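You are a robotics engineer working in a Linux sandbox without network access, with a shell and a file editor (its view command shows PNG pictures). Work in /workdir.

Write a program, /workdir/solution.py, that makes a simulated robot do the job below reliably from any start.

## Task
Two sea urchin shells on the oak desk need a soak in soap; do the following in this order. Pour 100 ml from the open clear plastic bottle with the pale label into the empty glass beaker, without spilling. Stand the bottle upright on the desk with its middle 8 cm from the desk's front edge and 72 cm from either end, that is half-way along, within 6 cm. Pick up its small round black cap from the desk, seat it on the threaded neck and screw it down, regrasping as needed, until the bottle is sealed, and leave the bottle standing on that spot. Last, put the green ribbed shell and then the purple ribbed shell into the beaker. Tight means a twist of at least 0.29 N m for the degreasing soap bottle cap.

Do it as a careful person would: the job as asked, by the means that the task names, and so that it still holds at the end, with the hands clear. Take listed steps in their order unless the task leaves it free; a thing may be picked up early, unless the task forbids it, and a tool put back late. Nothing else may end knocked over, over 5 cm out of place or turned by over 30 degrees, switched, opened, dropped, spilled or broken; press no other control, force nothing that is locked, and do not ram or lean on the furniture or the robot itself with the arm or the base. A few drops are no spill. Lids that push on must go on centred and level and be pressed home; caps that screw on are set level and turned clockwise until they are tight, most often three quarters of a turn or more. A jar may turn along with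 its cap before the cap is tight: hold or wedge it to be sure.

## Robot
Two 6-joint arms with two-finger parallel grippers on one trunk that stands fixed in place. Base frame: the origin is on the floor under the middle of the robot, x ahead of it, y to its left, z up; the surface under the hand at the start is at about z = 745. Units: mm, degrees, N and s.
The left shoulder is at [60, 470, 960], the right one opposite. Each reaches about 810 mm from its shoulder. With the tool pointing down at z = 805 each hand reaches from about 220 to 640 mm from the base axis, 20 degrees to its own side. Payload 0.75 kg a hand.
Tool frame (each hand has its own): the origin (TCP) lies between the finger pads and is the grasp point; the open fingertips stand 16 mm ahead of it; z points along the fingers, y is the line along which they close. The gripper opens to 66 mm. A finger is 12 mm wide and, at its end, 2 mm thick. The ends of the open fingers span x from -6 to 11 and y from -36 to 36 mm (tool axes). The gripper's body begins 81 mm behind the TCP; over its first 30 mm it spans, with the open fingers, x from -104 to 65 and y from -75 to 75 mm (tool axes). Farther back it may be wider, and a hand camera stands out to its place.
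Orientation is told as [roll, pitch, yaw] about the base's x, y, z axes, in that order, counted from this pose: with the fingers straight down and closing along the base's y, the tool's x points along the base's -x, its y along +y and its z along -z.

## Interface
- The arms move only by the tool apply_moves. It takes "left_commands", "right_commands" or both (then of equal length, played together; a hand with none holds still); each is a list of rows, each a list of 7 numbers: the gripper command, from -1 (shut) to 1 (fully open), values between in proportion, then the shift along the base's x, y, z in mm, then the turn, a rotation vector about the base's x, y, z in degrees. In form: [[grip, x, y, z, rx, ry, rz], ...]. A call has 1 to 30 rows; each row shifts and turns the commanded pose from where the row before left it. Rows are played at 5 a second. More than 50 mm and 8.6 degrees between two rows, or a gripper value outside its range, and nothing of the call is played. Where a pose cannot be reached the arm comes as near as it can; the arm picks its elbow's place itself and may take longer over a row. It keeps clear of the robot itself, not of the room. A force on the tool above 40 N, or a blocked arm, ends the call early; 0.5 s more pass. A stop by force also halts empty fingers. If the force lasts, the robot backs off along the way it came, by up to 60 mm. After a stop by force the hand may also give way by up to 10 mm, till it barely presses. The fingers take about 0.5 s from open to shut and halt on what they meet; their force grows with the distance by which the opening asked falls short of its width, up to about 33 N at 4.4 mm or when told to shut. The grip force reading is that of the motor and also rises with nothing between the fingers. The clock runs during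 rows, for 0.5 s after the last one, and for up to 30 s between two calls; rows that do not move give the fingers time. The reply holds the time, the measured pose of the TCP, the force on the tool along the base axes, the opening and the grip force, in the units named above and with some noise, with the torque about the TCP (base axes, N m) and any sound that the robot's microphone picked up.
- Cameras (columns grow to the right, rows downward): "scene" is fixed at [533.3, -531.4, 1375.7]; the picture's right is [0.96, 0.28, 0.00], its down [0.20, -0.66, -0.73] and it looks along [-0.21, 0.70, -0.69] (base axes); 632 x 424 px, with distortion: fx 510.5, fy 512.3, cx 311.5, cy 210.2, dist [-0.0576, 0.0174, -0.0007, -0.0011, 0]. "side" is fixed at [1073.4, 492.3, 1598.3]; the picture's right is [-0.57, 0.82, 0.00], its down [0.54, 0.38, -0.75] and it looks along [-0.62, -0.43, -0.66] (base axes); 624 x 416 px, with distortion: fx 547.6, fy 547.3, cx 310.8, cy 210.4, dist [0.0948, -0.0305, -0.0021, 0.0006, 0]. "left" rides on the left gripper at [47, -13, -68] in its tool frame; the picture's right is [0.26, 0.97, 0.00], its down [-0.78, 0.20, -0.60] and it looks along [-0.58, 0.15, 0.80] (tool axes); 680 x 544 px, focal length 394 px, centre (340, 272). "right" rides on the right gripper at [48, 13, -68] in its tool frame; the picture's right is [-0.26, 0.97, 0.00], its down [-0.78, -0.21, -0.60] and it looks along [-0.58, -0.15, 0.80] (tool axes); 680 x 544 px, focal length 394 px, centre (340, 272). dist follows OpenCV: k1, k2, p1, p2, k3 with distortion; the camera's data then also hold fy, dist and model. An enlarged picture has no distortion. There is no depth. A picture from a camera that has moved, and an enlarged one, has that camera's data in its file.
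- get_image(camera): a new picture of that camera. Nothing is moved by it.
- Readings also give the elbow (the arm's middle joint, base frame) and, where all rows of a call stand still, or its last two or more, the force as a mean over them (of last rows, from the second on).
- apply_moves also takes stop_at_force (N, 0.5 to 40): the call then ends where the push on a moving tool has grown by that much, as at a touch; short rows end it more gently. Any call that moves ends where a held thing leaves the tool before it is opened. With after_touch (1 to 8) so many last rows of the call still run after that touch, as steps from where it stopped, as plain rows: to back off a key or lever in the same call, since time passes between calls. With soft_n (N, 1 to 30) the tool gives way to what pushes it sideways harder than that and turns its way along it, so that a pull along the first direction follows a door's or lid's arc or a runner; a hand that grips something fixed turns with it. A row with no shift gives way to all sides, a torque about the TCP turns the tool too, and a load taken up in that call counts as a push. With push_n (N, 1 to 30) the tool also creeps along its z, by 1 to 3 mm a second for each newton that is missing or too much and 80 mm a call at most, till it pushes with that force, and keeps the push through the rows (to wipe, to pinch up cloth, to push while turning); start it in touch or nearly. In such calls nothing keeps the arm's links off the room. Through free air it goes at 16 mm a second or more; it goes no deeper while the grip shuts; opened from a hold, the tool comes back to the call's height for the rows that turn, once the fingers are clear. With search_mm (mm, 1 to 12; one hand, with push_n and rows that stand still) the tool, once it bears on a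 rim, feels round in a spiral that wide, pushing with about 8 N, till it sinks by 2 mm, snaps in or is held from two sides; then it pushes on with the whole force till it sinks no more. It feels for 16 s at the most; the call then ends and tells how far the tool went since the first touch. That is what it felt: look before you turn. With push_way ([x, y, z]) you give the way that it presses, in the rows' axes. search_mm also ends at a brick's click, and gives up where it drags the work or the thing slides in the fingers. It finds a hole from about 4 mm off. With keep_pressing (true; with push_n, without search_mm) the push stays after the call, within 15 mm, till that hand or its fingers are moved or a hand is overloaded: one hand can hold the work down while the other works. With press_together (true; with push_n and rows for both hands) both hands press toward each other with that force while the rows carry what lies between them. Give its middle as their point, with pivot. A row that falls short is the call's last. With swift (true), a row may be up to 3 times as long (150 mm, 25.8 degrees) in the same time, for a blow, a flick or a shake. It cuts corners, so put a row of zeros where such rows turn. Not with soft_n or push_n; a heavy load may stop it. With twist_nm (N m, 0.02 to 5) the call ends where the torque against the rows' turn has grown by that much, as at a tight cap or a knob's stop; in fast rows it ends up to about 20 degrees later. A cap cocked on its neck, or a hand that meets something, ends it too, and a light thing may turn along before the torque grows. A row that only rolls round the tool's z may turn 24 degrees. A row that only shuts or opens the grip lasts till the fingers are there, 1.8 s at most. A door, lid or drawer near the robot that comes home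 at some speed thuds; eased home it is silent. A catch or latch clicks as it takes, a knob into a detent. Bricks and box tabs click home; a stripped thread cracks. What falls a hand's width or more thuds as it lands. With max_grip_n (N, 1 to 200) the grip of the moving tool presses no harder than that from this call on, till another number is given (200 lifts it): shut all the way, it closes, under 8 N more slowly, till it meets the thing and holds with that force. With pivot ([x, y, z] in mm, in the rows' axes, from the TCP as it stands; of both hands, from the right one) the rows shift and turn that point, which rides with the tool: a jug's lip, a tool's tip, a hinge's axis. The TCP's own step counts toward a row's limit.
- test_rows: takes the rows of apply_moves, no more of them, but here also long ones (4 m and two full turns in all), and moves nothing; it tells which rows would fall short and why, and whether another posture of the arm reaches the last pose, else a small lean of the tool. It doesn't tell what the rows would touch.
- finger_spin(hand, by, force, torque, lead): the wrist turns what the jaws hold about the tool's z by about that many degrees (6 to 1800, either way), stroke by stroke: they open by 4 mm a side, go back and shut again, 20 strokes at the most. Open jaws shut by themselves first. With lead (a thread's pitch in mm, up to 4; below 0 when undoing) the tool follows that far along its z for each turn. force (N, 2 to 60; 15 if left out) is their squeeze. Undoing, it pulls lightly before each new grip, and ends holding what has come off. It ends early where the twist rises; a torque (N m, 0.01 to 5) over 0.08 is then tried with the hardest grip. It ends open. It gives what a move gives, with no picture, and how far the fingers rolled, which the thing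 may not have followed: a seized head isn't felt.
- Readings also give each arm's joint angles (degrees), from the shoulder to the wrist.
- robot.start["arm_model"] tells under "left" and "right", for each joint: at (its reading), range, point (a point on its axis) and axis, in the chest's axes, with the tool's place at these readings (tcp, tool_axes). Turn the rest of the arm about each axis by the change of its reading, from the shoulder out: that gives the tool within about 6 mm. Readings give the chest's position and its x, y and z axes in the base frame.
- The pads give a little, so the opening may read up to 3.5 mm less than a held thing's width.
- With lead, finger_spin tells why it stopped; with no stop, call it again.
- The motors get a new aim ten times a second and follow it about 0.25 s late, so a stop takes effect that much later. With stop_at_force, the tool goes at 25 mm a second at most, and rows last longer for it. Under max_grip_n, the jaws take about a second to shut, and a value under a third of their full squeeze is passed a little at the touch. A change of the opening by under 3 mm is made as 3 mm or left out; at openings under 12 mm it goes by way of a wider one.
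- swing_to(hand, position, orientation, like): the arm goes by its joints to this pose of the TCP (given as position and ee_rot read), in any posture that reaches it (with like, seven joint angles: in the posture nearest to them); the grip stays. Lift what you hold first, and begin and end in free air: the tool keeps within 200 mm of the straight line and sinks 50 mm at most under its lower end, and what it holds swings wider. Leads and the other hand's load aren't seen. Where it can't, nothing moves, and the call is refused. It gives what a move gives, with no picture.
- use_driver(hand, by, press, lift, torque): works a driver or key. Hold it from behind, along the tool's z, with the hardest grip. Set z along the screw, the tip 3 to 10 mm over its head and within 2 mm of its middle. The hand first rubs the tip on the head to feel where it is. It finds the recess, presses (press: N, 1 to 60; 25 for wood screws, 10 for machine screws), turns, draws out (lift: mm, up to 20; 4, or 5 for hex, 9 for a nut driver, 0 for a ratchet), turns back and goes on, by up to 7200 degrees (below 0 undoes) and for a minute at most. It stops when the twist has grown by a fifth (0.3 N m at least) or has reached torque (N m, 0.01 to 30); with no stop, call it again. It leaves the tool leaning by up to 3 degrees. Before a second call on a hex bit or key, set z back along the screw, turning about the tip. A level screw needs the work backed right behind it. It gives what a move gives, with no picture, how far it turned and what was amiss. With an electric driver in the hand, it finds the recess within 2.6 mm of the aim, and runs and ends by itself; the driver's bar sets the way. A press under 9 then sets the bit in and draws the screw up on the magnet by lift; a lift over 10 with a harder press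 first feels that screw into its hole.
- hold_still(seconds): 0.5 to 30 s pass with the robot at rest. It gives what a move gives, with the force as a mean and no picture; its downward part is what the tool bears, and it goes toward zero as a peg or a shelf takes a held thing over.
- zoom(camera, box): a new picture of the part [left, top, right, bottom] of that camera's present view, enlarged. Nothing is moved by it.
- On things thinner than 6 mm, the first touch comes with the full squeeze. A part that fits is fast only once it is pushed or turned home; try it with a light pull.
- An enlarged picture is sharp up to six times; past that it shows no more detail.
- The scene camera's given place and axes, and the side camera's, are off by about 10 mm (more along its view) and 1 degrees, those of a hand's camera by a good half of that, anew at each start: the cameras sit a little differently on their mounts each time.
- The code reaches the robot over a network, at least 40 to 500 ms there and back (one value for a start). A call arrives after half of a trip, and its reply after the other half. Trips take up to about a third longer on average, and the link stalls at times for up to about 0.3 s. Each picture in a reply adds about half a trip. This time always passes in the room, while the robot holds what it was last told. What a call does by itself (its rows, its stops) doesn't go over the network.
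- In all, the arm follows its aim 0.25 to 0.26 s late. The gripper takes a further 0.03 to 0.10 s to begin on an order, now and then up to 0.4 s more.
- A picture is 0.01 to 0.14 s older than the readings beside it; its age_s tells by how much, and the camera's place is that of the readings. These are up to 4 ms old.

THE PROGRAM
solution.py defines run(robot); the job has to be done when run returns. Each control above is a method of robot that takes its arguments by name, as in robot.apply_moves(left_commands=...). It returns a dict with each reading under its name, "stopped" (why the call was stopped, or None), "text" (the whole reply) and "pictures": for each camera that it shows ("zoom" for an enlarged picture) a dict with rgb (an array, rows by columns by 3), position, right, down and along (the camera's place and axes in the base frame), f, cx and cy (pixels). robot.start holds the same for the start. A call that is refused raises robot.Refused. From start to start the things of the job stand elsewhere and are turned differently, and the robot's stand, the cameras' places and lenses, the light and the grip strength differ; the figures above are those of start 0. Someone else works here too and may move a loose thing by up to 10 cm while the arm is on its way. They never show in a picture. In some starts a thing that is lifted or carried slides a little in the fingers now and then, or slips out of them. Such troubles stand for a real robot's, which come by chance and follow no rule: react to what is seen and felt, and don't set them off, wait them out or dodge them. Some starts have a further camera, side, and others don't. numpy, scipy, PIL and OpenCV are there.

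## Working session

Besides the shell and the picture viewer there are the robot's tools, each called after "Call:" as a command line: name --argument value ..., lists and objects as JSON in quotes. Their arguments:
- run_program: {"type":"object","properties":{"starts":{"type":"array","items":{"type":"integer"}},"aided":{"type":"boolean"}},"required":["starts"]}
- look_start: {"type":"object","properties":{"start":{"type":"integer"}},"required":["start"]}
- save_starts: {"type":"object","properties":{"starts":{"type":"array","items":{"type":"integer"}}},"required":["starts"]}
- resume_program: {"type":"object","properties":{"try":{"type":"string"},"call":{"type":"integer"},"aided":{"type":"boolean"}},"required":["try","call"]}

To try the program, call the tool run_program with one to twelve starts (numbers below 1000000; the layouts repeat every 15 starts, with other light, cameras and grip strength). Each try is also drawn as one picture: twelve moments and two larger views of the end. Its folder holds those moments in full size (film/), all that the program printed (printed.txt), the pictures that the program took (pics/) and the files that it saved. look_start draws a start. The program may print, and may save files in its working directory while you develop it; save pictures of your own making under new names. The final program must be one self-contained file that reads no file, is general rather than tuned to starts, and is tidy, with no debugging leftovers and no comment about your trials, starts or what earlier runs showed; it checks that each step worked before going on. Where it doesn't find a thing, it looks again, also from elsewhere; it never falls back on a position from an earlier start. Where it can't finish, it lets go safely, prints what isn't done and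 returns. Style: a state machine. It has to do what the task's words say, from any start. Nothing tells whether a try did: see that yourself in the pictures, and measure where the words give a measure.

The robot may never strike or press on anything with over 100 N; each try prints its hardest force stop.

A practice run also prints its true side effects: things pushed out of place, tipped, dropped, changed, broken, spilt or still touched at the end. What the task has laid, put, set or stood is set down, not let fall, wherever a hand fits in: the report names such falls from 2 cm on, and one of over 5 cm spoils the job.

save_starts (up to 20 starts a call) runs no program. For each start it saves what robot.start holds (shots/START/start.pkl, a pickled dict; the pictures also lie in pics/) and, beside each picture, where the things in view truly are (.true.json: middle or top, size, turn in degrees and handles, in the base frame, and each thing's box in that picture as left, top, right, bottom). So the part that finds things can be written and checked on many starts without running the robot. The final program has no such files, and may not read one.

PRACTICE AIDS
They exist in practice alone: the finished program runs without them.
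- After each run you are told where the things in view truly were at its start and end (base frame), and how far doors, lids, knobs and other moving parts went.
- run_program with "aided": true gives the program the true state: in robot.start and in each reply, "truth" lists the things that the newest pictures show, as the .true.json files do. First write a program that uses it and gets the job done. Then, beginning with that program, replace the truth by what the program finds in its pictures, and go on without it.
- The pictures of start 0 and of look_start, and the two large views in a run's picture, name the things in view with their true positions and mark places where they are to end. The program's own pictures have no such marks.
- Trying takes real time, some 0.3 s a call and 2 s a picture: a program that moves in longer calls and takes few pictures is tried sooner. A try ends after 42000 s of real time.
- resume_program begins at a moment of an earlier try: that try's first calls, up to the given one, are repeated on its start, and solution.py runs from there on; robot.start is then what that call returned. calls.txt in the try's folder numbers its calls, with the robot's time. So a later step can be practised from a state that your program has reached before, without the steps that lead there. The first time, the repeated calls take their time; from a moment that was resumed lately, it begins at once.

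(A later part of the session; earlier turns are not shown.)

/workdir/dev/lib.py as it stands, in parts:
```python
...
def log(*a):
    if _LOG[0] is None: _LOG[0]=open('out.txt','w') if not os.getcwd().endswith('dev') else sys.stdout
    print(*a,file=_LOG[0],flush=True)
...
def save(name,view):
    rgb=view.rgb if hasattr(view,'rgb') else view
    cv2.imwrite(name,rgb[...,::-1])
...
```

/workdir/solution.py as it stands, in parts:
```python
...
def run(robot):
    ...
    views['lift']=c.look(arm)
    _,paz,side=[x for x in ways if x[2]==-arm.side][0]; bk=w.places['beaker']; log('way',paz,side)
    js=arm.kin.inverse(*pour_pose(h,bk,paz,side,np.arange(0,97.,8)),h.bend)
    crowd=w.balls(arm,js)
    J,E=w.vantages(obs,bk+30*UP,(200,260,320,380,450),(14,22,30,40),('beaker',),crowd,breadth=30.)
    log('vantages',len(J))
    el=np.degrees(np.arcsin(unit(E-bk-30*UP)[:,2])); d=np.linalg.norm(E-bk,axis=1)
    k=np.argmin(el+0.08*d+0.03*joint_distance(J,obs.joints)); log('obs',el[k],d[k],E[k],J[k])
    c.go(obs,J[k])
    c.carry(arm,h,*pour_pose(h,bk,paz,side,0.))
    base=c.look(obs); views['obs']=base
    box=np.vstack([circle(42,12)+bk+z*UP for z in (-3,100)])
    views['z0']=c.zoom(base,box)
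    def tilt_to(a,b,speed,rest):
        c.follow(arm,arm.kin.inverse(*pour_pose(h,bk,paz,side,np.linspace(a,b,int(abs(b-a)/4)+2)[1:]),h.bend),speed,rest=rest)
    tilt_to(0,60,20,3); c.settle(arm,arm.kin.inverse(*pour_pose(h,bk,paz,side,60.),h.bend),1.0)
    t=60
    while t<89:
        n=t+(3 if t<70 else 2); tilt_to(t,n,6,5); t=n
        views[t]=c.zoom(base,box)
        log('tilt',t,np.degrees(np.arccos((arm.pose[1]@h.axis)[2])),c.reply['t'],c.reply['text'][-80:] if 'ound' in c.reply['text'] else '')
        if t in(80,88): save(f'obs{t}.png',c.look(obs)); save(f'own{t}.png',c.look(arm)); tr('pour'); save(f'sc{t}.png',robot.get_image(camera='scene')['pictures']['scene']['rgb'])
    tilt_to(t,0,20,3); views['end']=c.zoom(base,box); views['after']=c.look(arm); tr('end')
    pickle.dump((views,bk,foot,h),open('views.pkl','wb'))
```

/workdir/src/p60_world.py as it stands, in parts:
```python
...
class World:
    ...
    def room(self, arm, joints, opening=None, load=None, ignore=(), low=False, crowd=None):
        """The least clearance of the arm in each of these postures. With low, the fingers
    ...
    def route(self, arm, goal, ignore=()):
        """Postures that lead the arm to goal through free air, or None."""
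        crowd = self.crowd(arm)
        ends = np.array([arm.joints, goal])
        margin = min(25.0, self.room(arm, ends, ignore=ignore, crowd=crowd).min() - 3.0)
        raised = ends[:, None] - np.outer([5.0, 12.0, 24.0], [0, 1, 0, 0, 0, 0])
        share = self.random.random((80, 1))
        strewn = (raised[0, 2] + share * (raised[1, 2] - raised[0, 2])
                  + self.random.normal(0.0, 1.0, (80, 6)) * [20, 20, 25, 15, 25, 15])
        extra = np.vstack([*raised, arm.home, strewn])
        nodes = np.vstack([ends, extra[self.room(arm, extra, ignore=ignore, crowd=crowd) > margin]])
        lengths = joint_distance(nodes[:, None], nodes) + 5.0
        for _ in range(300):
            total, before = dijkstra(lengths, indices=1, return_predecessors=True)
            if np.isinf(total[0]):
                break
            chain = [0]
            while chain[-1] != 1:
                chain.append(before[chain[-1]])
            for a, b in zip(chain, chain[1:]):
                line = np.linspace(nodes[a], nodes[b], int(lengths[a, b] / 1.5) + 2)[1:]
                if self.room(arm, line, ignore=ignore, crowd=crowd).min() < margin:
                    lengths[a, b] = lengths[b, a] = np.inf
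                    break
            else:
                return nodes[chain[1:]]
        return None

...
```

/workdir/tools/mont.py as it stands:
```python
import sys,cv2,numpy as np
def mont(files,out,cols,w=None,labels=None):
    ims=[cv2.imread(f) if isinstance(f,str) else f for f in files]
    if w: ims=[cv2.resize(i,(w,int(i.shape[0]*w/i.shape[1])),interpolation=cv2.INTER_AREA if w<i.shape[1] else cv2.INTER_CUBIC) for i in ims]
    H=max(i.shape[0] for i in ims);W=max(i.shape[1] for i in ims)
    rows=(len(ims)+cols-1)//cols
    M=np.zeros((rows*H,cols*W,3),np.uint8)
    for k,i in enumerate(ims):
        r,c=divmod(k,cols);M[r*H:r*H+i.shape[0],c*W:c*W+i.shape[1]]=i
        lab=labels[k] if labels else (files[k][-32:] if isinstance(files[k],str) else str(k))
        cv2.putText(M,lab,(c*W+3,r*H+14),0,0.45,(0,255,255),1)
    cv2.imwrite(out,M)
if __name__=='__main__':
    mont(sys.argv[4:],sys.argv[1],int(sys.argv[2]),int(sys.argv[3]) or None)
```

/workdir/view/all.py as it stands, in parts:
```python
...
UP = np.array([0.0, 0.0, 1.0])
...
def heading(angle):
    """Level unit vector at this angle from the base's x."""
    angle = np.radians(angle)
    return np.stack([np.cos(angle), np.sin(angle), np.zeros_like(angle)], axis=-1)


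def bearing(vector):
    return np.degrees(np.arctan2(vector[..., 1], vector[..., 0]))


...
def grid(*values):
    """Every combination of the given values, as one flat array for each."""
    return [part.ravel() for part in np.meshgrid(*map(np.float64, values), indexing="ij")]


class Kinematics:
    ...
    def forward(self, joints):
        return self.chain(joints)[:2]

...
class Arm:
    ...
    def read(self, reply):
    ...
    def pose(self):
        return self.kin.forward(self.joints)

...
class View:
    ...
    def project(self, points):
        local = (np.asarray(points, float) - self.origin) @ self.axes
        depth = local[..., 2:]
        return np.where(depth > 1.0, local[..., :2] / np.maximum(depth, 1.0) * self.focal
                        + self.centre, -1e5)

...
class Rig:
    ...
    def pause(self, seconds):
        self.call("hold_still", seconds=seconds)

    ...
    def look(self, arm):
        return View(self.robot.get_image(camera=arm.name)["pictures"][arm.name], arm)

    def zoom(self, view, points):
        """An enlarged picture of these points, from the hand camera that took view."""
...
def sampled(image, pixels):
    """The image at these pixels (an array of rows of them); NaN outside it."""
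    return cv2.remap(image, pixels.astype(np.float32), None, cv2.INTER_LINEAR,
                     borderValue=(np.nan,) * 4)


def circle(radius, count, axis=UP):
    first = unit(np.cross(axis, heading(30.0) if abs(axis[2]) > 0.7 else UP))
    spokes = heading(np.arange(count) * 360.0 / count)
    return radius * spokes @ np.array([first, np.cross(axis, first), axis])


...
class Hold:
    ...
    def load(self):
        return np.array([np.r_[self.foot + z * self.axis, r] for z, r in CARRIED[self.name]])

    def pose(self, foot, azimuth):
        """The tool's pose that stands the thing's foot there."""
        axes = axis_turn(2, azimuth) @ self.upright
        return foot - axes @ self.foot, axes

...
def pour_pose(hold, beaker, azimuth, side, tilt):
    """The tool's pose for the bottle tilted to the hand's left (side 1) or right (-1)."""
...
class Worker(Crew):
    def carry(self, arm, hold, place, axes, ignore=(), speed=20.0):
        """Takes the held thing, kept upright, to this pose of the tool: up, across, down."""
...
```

Call:
run_program --starts '[1]' --aided true

```text
start 1: the program crashed; ended at 49 s after 27 calls; force stops 0; side effects: soap bottle is still touched; picture: runs/010_start1/film.png
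truly, at the start (base frame, mm): degreasing soap bottle middle [397.0, 89.0, 824.0], turned 49.0 degrees; lab beaker middle [510.0, 349.0, 792.0], turned -56.0 degrees; desk top top [640.0, 210.0, 745.0], turned -90.0 degrees; sea urchin shell middle [506.0, -53.0, 757.0], turned -96.0 degrees; sea urchin shell middle [555.0, 114.0, 757.0], turned 70.0 degrees; degreasing soap bottle cap middle [380.0, 320.0, 753.0], turned -90.0 degrees; folded invoice middle [435.0, 505.0, 745.0], its own corners [[321.0, 534.0, 745.0], [490.0, 401.0, 745.0], [549.0, 476.0, 745.0], [380.0, 609.0, 745.0]], 100% lying open; leaflet middle [510.0, 585.0, 745.0], its own corners [[406.0, 617.0, 745.0], [559.0, 488.0, 745.0], [614.0, 553.0, 745.0], [461.0, 682.0, 745.0]], 100% lying open; earbud case lid middle [389.0, 700.0, 765.0], turned to -0.0 degrees (shut 0.0, open 110.0)
truly, at the end (base frame, mm): degreasing soap bottle middle [391.0, 96.0, 858.0], turned 50.0 degrees; lab beaker middle [510.0, 349.0, 792.0], turned -56.0 degrees; desk top top [640.0, 210.0, 745.0], turned -90.0 degrees; sea urchin shell middle [506.0, -53.0, 757.0], turned -96.0 degrees; sea urchin shell middle [555.0, 114.0, 757.0], turned 70.0 degrees; keyboard middle [675.0, 155.0, 753.0], turned -89.0 degrees; degreasing soap bottle cap middle [380.0, 320.0, 753.0], turned -90.0 degrees; china chick middle [830.0, 145.0, 766.0], turned -90.0 degrees; mouse mat middle [630.0, -250.0, 746.0], turned -94.0 degrees; computer mouse middle [680.0, -230.0, 767.0], turned -20.0 degrees; folded invoice middle [435.0, 505.0, 745.0], its own corners [[321.0, 534.0, 745.0], [490.0, 401.0, 745.0], [549.0, 476.0, 745.0], [380.0, 609.0, 745.0]], 100% lying open; wide monitor middle [889.0, 120.0, 981.0], turned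 -90.0 degrees
truly, parts that move: earbud case lid turns from 0 (shut) to 110 (open) degrees: -0 at the start, -0 to -0 on the way, -0 at the end; laptop lid turns from 0 (shut) to 125 (open) degrees: 97 at the start, 97 to 97 on the way, 97 at the end
Traceback (most recent call last):
  File "solution.py", line 33, in run
    c.carry(arm,h,*pour_pose(h,bk,paz,side,0.))
    ~~~~~~~^^^^^^^^^^^^^^^^^^^^^^^^^^^^^^^^^^^^
  File "/workdir/view/all.py", line 1154, in carry
    raise Setback(f"there is no free way for the {hold.name}")
lib.Setback: there is no free way for the bottle
```

```bash
cd /workdir/runs/010_start1; tail -6 out.txt | cut -c1-300; tail -8 calls.txt | cut -c1-200; ls . film | head -40 | tr '\n' ' '
```

```text
held 35.8 [('degreasing soap bottle', [397.0, 89.0, 824.0], {'tilt': 0}), ('lab beaker', [510.0, 349.0, 792.0], {'tilt': 0})]
lifted 41.8 [('degreasing soap bottle', [397.0, 90.0, 863.0], {'tilt': 0}), ('lab beaker', [510.0, 349.0, 792.0], {'tilt': 0})]
[ 0.24  0.68 39.92]
way -15.274320620115088 -1.0
vantages 247
obs 13.999999999999996 328.54969242949176 [422.79  49.14 853.94] [ 51.14  57.96  51.44  46.67  26.73 -58.01]
20 36.0 s get_image
21 36.3 s get_image
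22 38.8 s apply_moves
23 40.3 s apply_moves
24 41.8 s apply_moves
25 42.0 s get_image
26 42.3 s get_image
27 49.3 s apply_moves
.: calls.txt film film.png held.png out.txt pics pre.png printed.txt solution.py  film: 00_0s.png 01_8s.png 02_8s.png 03_16s.png 04_22s.png 05_23s.png 06_28s.png 07_33s.png 08_36s.png 09_42s.png 10_49s.png 11_49s.png 
```

View /workdir/runs/010_start1/film.png

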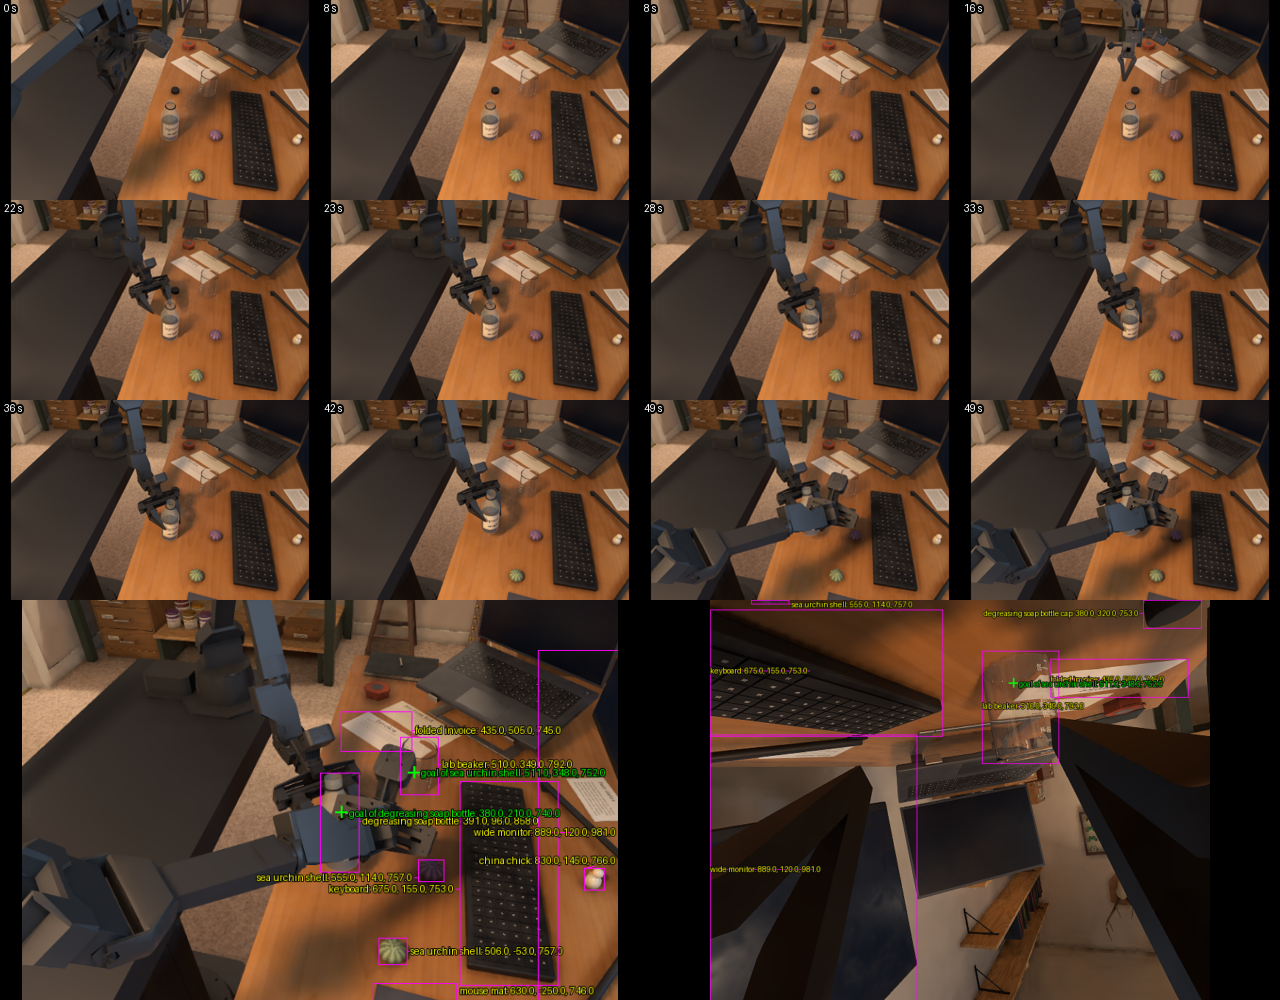

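```bash
cd /workdir; python - <<'E'
s=open('solution.py').read()
s=s.replace("""    c.go(obs,J[k])
    c.carry(arm,h,*pour_pose(h,bk,paz,side,0.))
""","""    c.carry(arm,h,*pour_pose(h,bk,paz,side,0.))
    c.go(obs,J[k])
""")
open('solution.py','w').write(s)
p='src/p60_world.py'; s=open(p).read()
s=s.replace("""        margin = min(25.0, self.room(arm, ends, ignore=ignore, crowd=crowd).min() - 3.0)
""","""        room = self.room(arm, ends, ignore=ignore, crowd=crowd)
        if room[1] < 0.0:
            return None
        margin = min(25.0, room.min() - 3.0)
""")
open(p,'w').write(s)
E
```

```text
(no output)
```

Call:
run_program --starts '[1]' --aided true

```text
start 1: the program ran to its end; ended at 115 s after 74 calls; force stops 0; side effects: soap bottle is still touched; picture: runs/011_start1/film.png
truly, at the start (base frame, mm): degreasing soap bottle middle [397.0, 89.0, 824.0], turned 49.0 degrees; lab beaker middle [510.0, 349.0, 792.0], turned -56.0 degrees; desk top top [640.0, 210.0, 745.0], turned -90.0 degrees; sea urchin shell middle [506.0, -53.0, 757.0], turned -96.0 degrees; sea urchin shell middle [555.0, 114.0, 757.0], turned 70.0 degrees; degreasing soap bottle cap middle [380.0, 320.0, 753.0], turned -90.0 degrees; folded invoice middle [435.0, 505.0, 745.0], its own corners [[321.0, 534.0, 745.0], [490.0, 401.0, 745.0], [549.0, 476.0, 745.0], [380.0, 609.0, 745.0]], 100% lying open; leaflet middle [510.0, 585.0, 745.0], its own corners [[406.0, 617.0, 745.0], [559.0, 488.0, 745.0], [614.0, 553.0, 745.0], [461.0, 682.0, 745.0]], 100% lying open; earbud case lid middle [389.0, 700.0, 765.0], turned to -0.0 degrees (shut 0.0, open 110.0)
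truly, at the end (base frame, mm): degreasing soap bottle middle [537.0, 440.0, 876.0], turned 81.0 degrees; lab beaker middle [510.0, 349.0, 792.0], turned -56.0 degrees; desk top top [640.0, 210.0, 745.0], turned -90.0 degrees; sea urchin shell middle [506.0, -53.0, 757.0], turned -96.0 degrees; sea urchin shell middle [555.0, 114.0, 757.0], turned 70.0 degrees; folded invoice middle [435.0, 505.0, 745.0], its own corners [[321.0, 534.0, 745.0], [490.0, 401.0, 745.0], [549.0, 476.0, 745.0], [380.0, 609.0, 745.0]], 100% lying open; leaflet middle [510.0, 585.0, 745.0], its own corners [[406.0, 617.0, 745.0], [559.0, 488.0, 745.0], [614.0, 553.0, 745.0], [461.0, 682.0, 745.0]], 100% lying open; degreasing soap bottle cap middle [380.0, 320.0, 753.0], turned -90.0 degrees; keyboard middle [675.0, 155.0, 753.0], turned -89.0 degrees; laptop middle [696.0, 640.0, 830.0], turned -40.0 degrees; laptop stand middle [695.0, 639.0, 798.0], turned -40.0 degrees; earbud case lid middle [389.0, 700.0, 765.0], turned to -0.0 degrees (shut 0.0, open 110.0); earbud case middle [390.0, 700.0, 753.0], turned -78.0 degrees; china chick middle [830.0, 145.0, 766.0], turned -90.0 degrees; laptop lid middle [762.0, 719.0, 988.0], turned to 97.0 degrees (shut 0.0, open 125.0); laptop power button middle [875.0, 612.0, 859.0], slid to -0.0 (shut 0.0, open 3.0)
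truly, parts that move: earbud case lid turns from 0 (shut) to 110 (open) degrees: -0 at the start, -0 to -0 on the way, -0 at the end; laptop lid turns from 0 (shut) to 125 (open) degrees: 97 at the start, 97 to 97 on the way, 97 at the end; laptop power button slides from 0 (shut) to 3 (open) mm: -0 at the start, -0 to -0 on the way, -0 at the end
```

```bash
cd /workdir/dev; tail -18 ../runs/011_start1/out.txt | cut -c1-160; cat > t_pv.py <<'E'
from lib import *
d=sys.argv[1]
views,bk,foot,h=pickle.load(open(d+'/views.pkl','rb'))
ks=[k for k in views if isinstance(k,int) and k>=72]
ks=['z0']+ks+['end']
print(views['z0'].rgb.shape, views['z0'].focal)
for k in ks: save(f'/workdir/view/z_{k}.png',views[k].rgb[::-1,::-1])
mont([f'/workdir/view/z_{k}.png' for k in ks],'/workdir/view/m.png',4,380,[str(k) for k in ks])
E
python t_pv.py ../runs/011_start1
```

```text
vantages 248
obs 13.999999999999996 328.54969242949176 [422.89  49.14 853.94] [ 51.14  57.98  51.41  46.65  26.75 -57.99]
tilt 63 62.43681337908716 72.2 
tilt 66 65.7508354119157 75.1 
tilt 69 68.77941060849226 77.9 
tilt 72 71.86807902292591 80.8 
tilt 74 73.78808603723418 83.4 
tilt 76 76.06119420499658 86.1 
tilt 78 77.83010238596042 88.8 
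tilt 80 79.91615711616919 91.4 
pour 91.4 [('degreasing soap bottle', [536.0, 436.0, 867.0], {'tilt': 80}), ('lab beaker', [510.0, 349.0, 792.0], {'tilt': 0})]
tilt 82 81.97050789008765 95.5 
tilt 84 83.74368190639434 98.2 
tilt 86 85.89470889061181 100.8 
tilt 88 87.98301637772684 103.5 
pour 103.5 [('degreasing soap bottle', [535.0, 435.0, 870.0], {'tilt': 88}), ('lab beaker', [510.0, 349.0, 792.0], {'tilt': 0})]
tilt 90 89.82403394139438 107.5 
end 114.0 [('degreasing soap bottle', [537.0, 440.0, 876.0], {'tilt': 1}), ('lab beaker', [510.0, 349.0, 792.0], {'tilt': 0})]
(544, 680, 3) [1226.3 1226.3]
```

View /workdir/view/m.png

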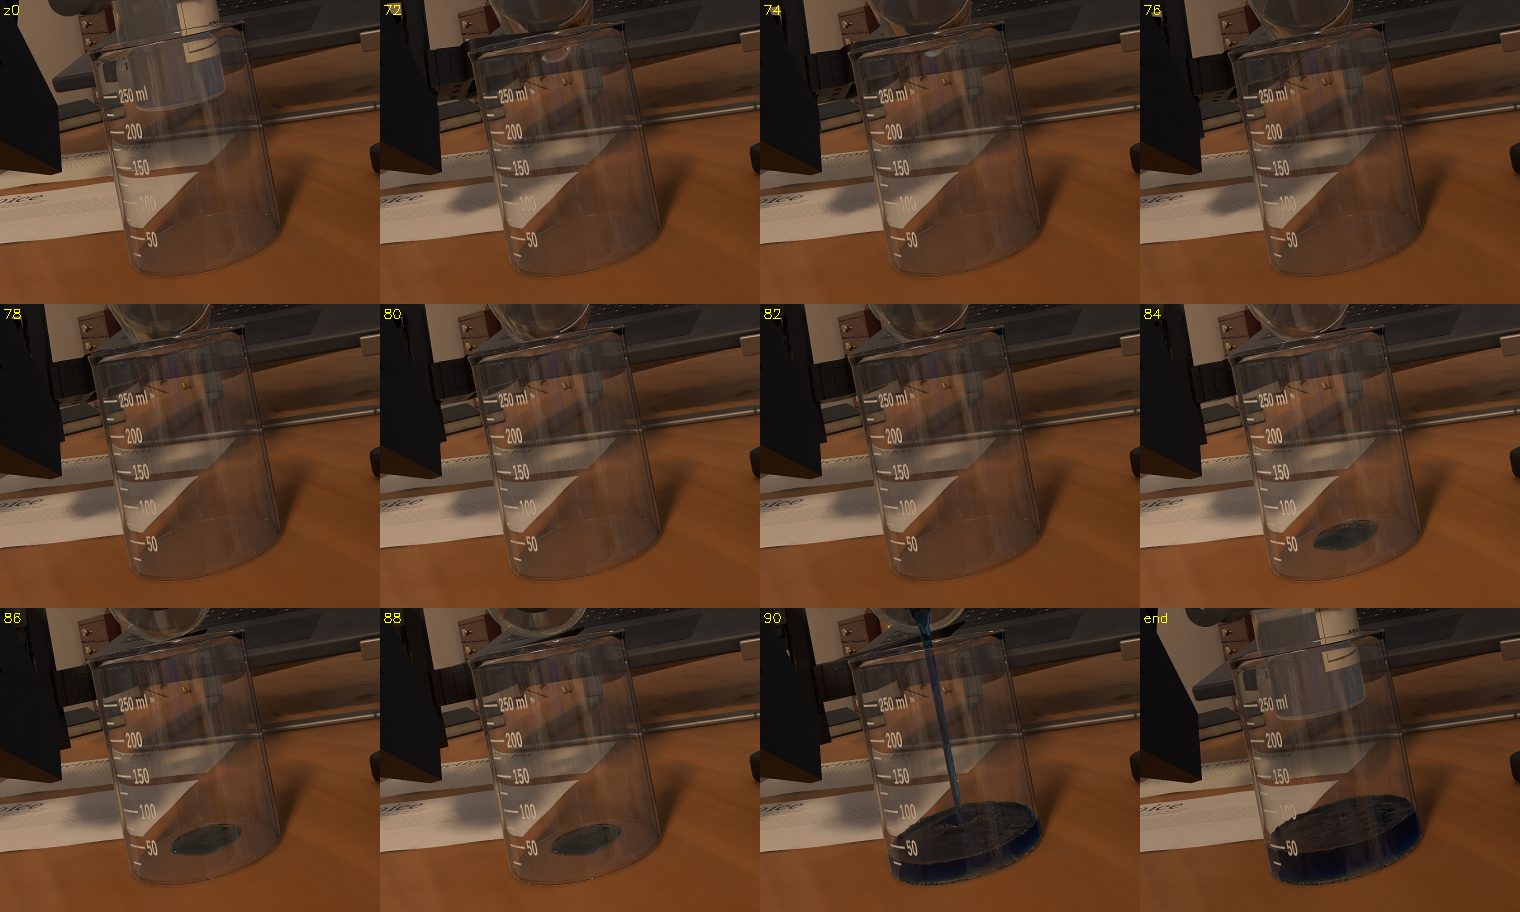

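```bash
cd /workdir/dev; cat > t_pv2.py <<'E'
from lib import *
d=sys.argv[1]
views,bk,foot,h=pickle.load(open(d+'/views.pkl','rb'))
out=[]
for k in ('lift','after'):
    v=views[k]; im=v.rgb.copy()
    p,ax=v.arm.kin.forward(v.motor+v.arm.zero); f=p+ax@h.foot; a=ax@h.axis
    for z in range(50,111,10):
        px=v.project(f+z*a+circle(29,120,a)); dd=np.linalg.norm(f+z*a+circle(29,120,a)-v.origin,axis=1)
        for q in px[dd<np.percentile(dd,30)]: cv2.circle(im,tuple(q.astype(int)),1,(0,255,0),-1)
        q=px[dd.argmin()]; cv2.putText(im,str(z),tuple(q.astype(int)),0,.5,(255,255,0))
    for q in v.project(f+142*a+circle(15.3,40,a)): cv2.circle(im,tuple(q.astype(int)),1,(255,0,0),-1)
    save(f'/workdir/view/z_{k}.png',im); out.append(f'/workdir/view/z_{k}.png')
mont(out+[d+'/own88.png',d+'/obs88.png',d+'/sc88.png',d+'/own80.png'],'/workdir/view/m.png',3,520)
E
python t_pv2.py ../runs/011_start1
```

```text
(no output)
```

View /workdir/view/m.png

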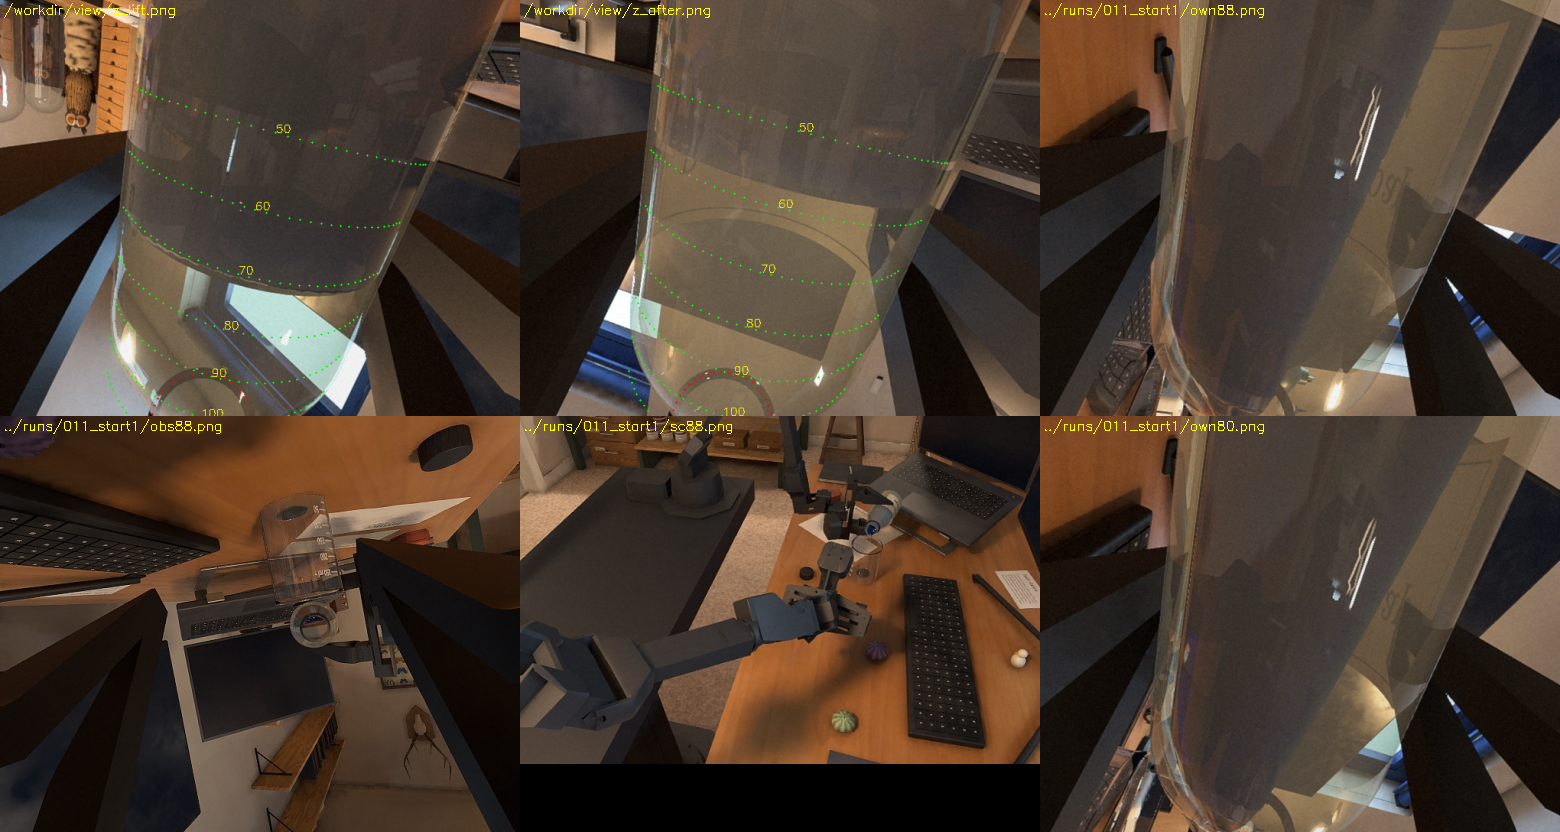

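```bash
cd /workdir/dev; cat > t_head.py <<'E'
from lib import *
def cells(R=29.,rn=12.):
    x,y,z=grid(np.arange(-30,30.1,1),np.arange(-30,30.1,1),np.arange(2.5,158,1))
    k=np.hypot(x,y)<np.interp(z,[100,138],[R,rn]); return y[k],z[k]
y,z=cells()
print(len(y)/1000,[(L,(z<L).sum()/1000) for L in (57.5,72.5,90)])
for t in range(76,101,2):
    c,s=np.cos(np.radians(t)),np.sin(np.radians(t))
    hgt=np.sort((z-158)*c-(y-12)*s)
    print(t,'holds %.0f'%((hgt<0).sum()/1000),'head for 185: %.1f'%hgt[185000],'145: %.1f'%hgt[145000],'85: %.1f'%hgt[85000])
E
python t_head.py; python - <<'E'
from lib import *
views,bk,foot,h=pickle.load(open('../runs/011_start1/views.pkl','rb'))
im=cv2.imread('../runs/011_start1/obs88.png')[::-1,::-1]
a=cv2.resize(im[200:460,210:350],None,fx=3,fy=3,interpolation=cv2.INTER_CUBIC)
im=cv2.imread('../runs/011_start1/obs80.png')[::-1,::-1]
b=cv2.resize(im[200:460,210:350],None,fx=3,fy=3,interpolation=cv2.INTER_CUBIC)
cv2.imwrite('../view/m.png',np.clip(np.hstack([b,a])*1.6,0,255))
E
```

```text
318.348 [(57.5, np.float64(143.935)), (72.5, np.float64(183.19)), (90, np.float64(230.296))]
76 holds 229 head for 185: -6.6 145: -12.6 85: -22.2
78 holds 208 head for 185: -3.3 145: -9.2 85: -18.6
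80 holds 186 head for 185: -0.1 145: -5.8 85: -15.1
82 holds 163 head for 185: 3.0 145: -2.5 85: -11.5
84 holds 139 head for 185: 6.1 145: 0.8 85: -8.0
86 holds 116 head for 185: 9.2 145: 4.0 85: -4.6
88 holds 93 head for 185: 12.3 145: 7.1 85: -1.2
90 holds 75 head for 185: 15.0 145: 10.0 85: 2.0
92 holds 51 head for 185: 18.5 145: 13.2 85: 5.2
94 holds 33 head for 185: 21.6 145: 16.2 85: 8.2
96 holds 18 head for 185: 24.7 145: 19.3 85: 11.2
98 holds 9 head for 185: 27.9 145: 22.3 85: 14.1
100 holds 4 head for 185: 31.1 145: 25.4 85: 17.0[ WARN:0@0.273] global loadsave.cpp:1063 imwrite_ Unsupported depth image for selected encoder is fallbacked to CV_8U.
```

View /workdir/view/m.png

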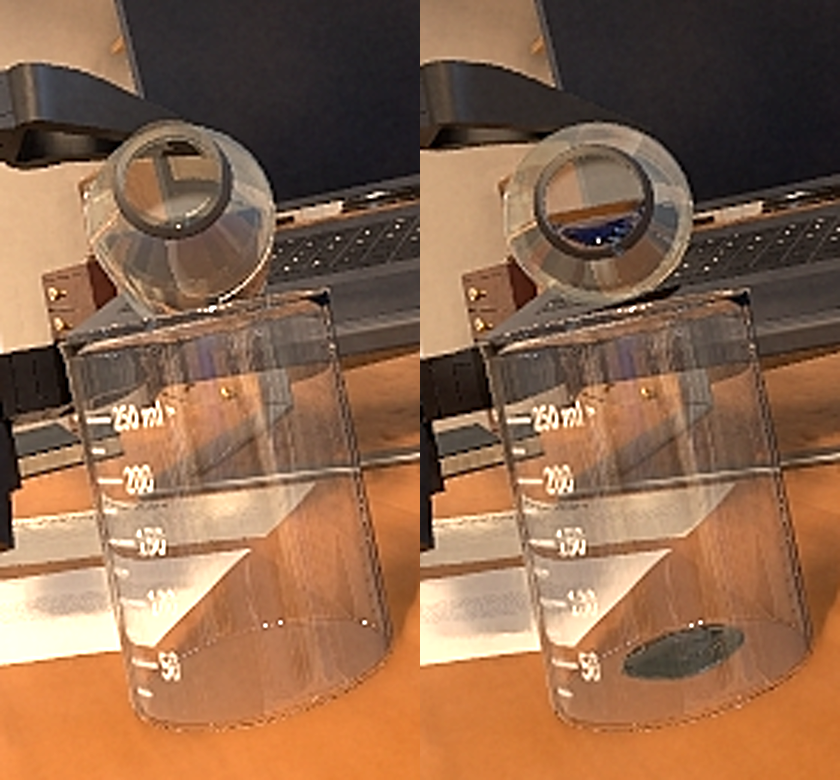

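```bash
cd /workdir; cat >> src/p80_pour.py <<'E'


class Gauge:
    """Reads the beaker's content from how much darker than at first its walls look. The
    liquid spans from the near edge of its bottom to the far edge of its surface."""

    RADIUS, ML_PER_MM = 32.85, 3.39
    HEIGHTS = np.arange(-30.0, 80.0, 0.25)

    def __init__(self, empty, foot):
        self.foot = foot
        self.empty = self.walls(empty)

    def walls(self, view):
        """Log red on the near and on the far wall, by height and spoke."""
        spokes = heading(bearing(self.foot - view.origin) + np.linspace(-45.0, 45.0, 31))
        rungs = self.foot + self.HEIGHTS[:, None, None] * UP
        red = np.log(cv2.GaussianBlur(view.rgb[..., 0].astype(np.float32), (0, 0), 1.0) + 8.0)
        return np.array([sampled(red, view.project(rungs + way * self.RADIUS * spokes))
                         for way in (-1.0, 1.0)])

    def read(self, view):
        near, far = np.nan_to_num(np.median(self.empty - self.walls(view), axis=-1))
        self.profile = near, far
        low = np.abs(self.HEIGHTS - 6.0) < 3.0
        depth = max(near[low].mean(), 0.0)
        if depth < 0.25:
            return 0.0
        half = 0.4 * depth
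        bottom = np.cumsum((half - near) * (self.HEIGHTS < 9.0)).argmax()
        top = np.cumsum((far - half) * (self.HEIGHTS > -3.0)).argmax()
        self.ends = self.HEIGHTS[[bottom, top]]
        return self.ML_PER_MM * (self.HEIGHTS[top] - self.HEIGHTS[bottom])
E
cd dev; cat > t_gauge.py <<'E'
from lib import *
views,bk,foot,h=pickle.load(open('../runs/011_start1/views.pkl','rb'))
g=Gauge(views[72],bk)
for k in (80,84,88,90,'end'): print(k,g.read(views[k]),getattr(g,'ends',0))
print(g.HEIGHTS[80:260:6]); print(g.profile[0][80:260:6]); print(g.profile[1][80:260:6])
E
python t_gauge.py; cd ..; python - <<'E'
s=open('solution.py').read()
i=s.index("    t=60\n"); j=s.index("    tilt_to(t,0,20,3)")
s=s[:i]+"""    tilt_to(60,70,10,3); t=70; views['ref']=c.zoom(base,box); g=Gauge(views['ref'],bk); ml=0; n=0
    while t<97 and ml<130:
        tilt_to(t,t+1,6,1); t+=1; series=[]
        for k in range(25):
            v=c.zoom(base,box); series.append(round(g.read(v)))
            if series[-1]>0 and n%3==0: views[1000+n]=v
            n+=series[-1]>0
            if k>=1 and series[-1]==0 or k>=5 and series[-1]<=series[-5]: break
            c.pause(0.5) if k>6 else None
        ml=series[-1]
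        log('tilt',t,'%.1f'%np.degrees(np.arccos((arm.pose[1]@h.axis)[2])),c.reply['t'],series)
"""+s[j:]
open('solution.py','w').write(s)
E
```

```text
80 0.0 0
84 0.0 0
88 0.0 0
90 31.3575 [ 2.25 11.5 ]
end 40.68 [ 2.25 14.25]
[-10.   -8.5  -7.   -5.5  -4.   -2.5  -1.    0.5   2.    3.5   5.    6.5   8.    9.5  11.   12.5  14.   15.5  17.   18.5  20.   21.5  23.   24.5  26.   27.5  29.   30.5  32.   33.5]
[0.   0.07 0.07 0.07 0.07 0.07 0.06 0.07 0.38 0.98 1.32 1.34 1.36 1.34 1.33 1.35 1.15 0.74 0.7  0.74 0.69 0.72 0.74 0.73 0.7  0.73 0.7  0.53 0.08 0.06]
[ 1.39  1.38  0.96  0.84  0.78  0.75  0.73  0.72  0.74  0.69  0.63  0.71  0.79  0.74  0.76  0.99  0.71  0.08  0.06  0.07  0.07  0.07  0.08  0.07  0.04 -0.03 -0.08 -0.06  0.    0.07]
```

Call:
run_program --starts '[1]'

```text
start 1: the program ran to its end; ended at 165 s after 181 calls; force stops 0; side effects: soap bottle is still touched; picture: runs/012_start1/film.png
truly, at the start (base frame, mm): degreasing soap bottle middle [397.0, 89.0, 824.0], turned 49.0 degrees; lab beaker middle [510.0, 349.0, 792.0], turned -56.0 degrees; desk top top [640.0, 210.0, 745.0], turned -90.0 degrees; sea urchin shell middle [506.0, -53.0, 757.0], turned -96.0 degrees; sea urchin shell middle [555.0, 114.0, 757.0], turned 70.0 degrees; degreasing soap bottle cap middle [380.0, 320.0, 753.0], turned -90.0 degrees; folded invoice middle [435.0, 505.0, 745.0], its own corners [[321.0, 534.0, 745.0], [490.0, 401.0, 745.0], [549.0, 476.0, 745.0], [380.0, 609.0, 745.0]], 100% lying open; leaflet middle [510.0, 585.0, 745.0], its own corners [[406.0, 617.0, 745.0], [559.0, 488.0, 745.0], [614.0, 553.0, 745.0], [461.0, 682.0, 745.0]], 100% lying open; earbud case lid middle [389.0, 700.0, 765.0], turned to -0.0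 degrees (shut 0.0, open 110.0)
truly, at the end (base frame, mm): degreasing soap bottle middle [534.0, 444.0, 874.0], turned 84.0 degrees; lab beaker middle [510.0, 349.0, 792.0], turned -56.0 degrees; desk top top [640.0, 210.0, 745.0], turned -90.0 degrees; sea urchin shell middle [506.0, -53.0, 757.0], turned -96.0 degrees; sea urchin shell middle [555.0, 114.0, 757.0], turned 70.0 degrees; folded invoice middle [435.0, 505.0, 745.0], its own corners [[321.0, 534.0, 745.0], [490.0, 401.0, 745.0], [549.0, 476.0, 745.0], [380.0, 609.0, 745.0]], 100% lying open; leaflet middle [510.0, 585.0, 745.0], its own corners [[406.0, 617.0, 745.0], [559.0, 488.0, 745.0], [614.0, 553.0, 745.0], [461.0, 682.0, 745.0]], 100% lying open; degreasing soap bottle cap middle [380.0, 320.0, 753.0], turned -90.0 degrees; keyboard middle [675.0, 155.0, 753.0], turned -89.0 degrees; laptop middle [696.0, 640.0, 830.0], turned -40.0 degrees; laptop stand middle [695.0, 639.0, 798.0], turned -40.0 degrees; earbud case lid middle [389.0, 700.0, 765.0], turned to -0.0 degrees (shut 0.0, open 110.0); earbud case middle [390.0, 700.0, 753.0], turned -78.0 degrees; laptop lid middle [762.0, 719.0, 988.0], turned to 97.0 degrees (shut 0.0, open 125.0); laptop power button middle [875.0, 612.0, 859.0], slid to -0.0 (shut 0.0, open 3.0); postcard middle [895.0, 385.0, 745.0], turned -75.0 degrees
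truly, parts that move: earbud case lid turns from 0 (shut) to 110 (open) degrees: -0 at the start, -0 to -0 on the way, -0 at the end; laptop lid turns from 0 (shut) to 125 (open) degrees: 97 at the start, 97 to 97 on the way, 97 at the end; laptop power button slides from 0 (shut) to 3 (open) mm: -0 at the start, -0 to -0 on the way, -0 at the end
```

```bash
cd /workdir/dev; grep tilt ../runs/012_start1/out.txt | grep -v soap| tail -14 | cut -c1-200; cat > t_pv.py <<'E'
from lib import *
d=sys.argv[1]
views,bk,foot,h=pickle.load(open(d+'/views.pkl','rb'))
ks=[k for k in views if isinstance(k,int) and k>=72]
ks=[ks[i] for i in np.linspace(0,len(ks)-1,11).astype(int)]+['end']
for k in ks: save(f'/workdir/view/z_{k}.png',np.clip(views[k].rgb[::-1,::-1]*1.5,0,255).astype(np.uint8))
mont([f'/workdir/view/z_{k}.png' for k in ks],'/workdir/view/m.png',4,330,[str(k) for k in ks])
E
python t_pv.py ../runs/012_start1
```

```text
tilt 84 84.0 102.0 [0, 0]
tilt 85 84.9 104.0 [0, 0]
tilt 86 85.7 106.0 [0, 0]
tilt 87 86.9 108.2 [0, 0]
tilt 88 87.8 110.1 [0, 0]
tilt 89 89.0 112.2 [0, 0]
tilt 90 89.9 124.7 [-10, 19, 25, 28, 32, 35, 37, 40, 44, 44, 44, 44, 42]
tilt 91 91.0 126.3 [43, 44, 44, 43, 42, 43]
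tilt 92 91.8 129.8 [42, 42, 42, 43, 42, 42]
tilt 93 93.0 133.1 [44, 43, 42, 44, 43, 43]
tilt 94 93.8 136.4 [42, 44, 42, 44, 42, 42]
tilt 95 94.8 139.7 [42, 42, 43, 43, 43, 44, 43]
tilt 96 96.3 153.6 [61, 64, 75, 82, 86, 90, 94, 97, 102, 101, 101, 101, 101]
tilt 97 96.9 155.3 [101, 101, 101, 101, 101, 101]
```

View /workdir/view/m.png

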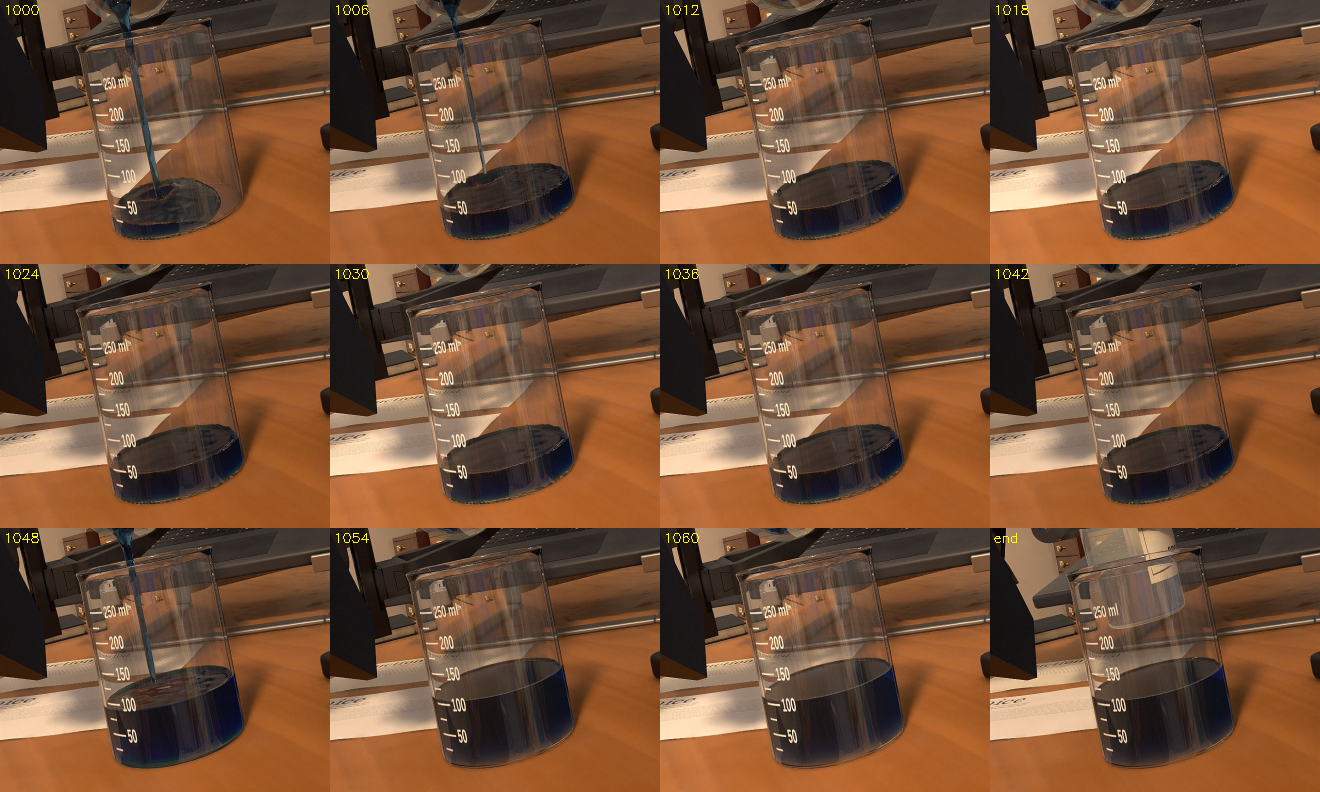

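```bash
cd /workdir/dev; awk '$1>=91 && $1<=112 || $1>=146 && $1<=168 {printf "%s%s ", $2, substr($4,1,1)} END{print ""}' ../runs/012_start1/calls.txt; cat > t_unroll.py <<'E'
from lib import *
views,bk,foot,h=pickle.load(open(sys.argv[1]+'/views.pkl','rb'))
rows=[]
for k in [eval(a) for a in sys.argv[2:]]:
    v=views[k]; zs=np.arange(72,-8,-0.125)
    sp=heading(bearing(v.origin-bk)+np.linspace(-75,75,400))
    im=cv2.remap(v.rgb,v.project(bk+zs[:,None,None]*UP+33.5*sp).astype(np.float32),None,cv2.INTER_CUBIC)
    im=np.clip(im*2.0,0,255).astype(np.uint8)
    for z in range(0,70,5):
        y=int((72-z)*8); cv2.line(im,(385,y),(399,y),(0,255,0)); cv2.putText(im,str(z),(362,y+4),0,.4,(0,255,0))
    rows.append(im)
save('../view/m.png',np.hstack(rows))
E
python t_unroll.py ../runs/012_start1 "'ref'" 1018 1060
```

```text
110.1a 110.3z 110.7z 112.2a 112.4z 112.7z 114.2a 114.4z 114.8z 115.1z 115.5z 115.8z 116.1z 116.5z 116.8z 118.1h 118.3z 119.7h 120.0z 121.3h 121.6z 123.1h 140.3z 140.6z 140.9z 141.3z 141.6z 142.0z 143.4a 143.7z 144.0z 144.4z 144.7z 145.0z 145.4z 145.7z 146.0z 147.3h 147.5z 148.9h 149.2z 150.5h 150.7z 152.1h 152.3z 
```

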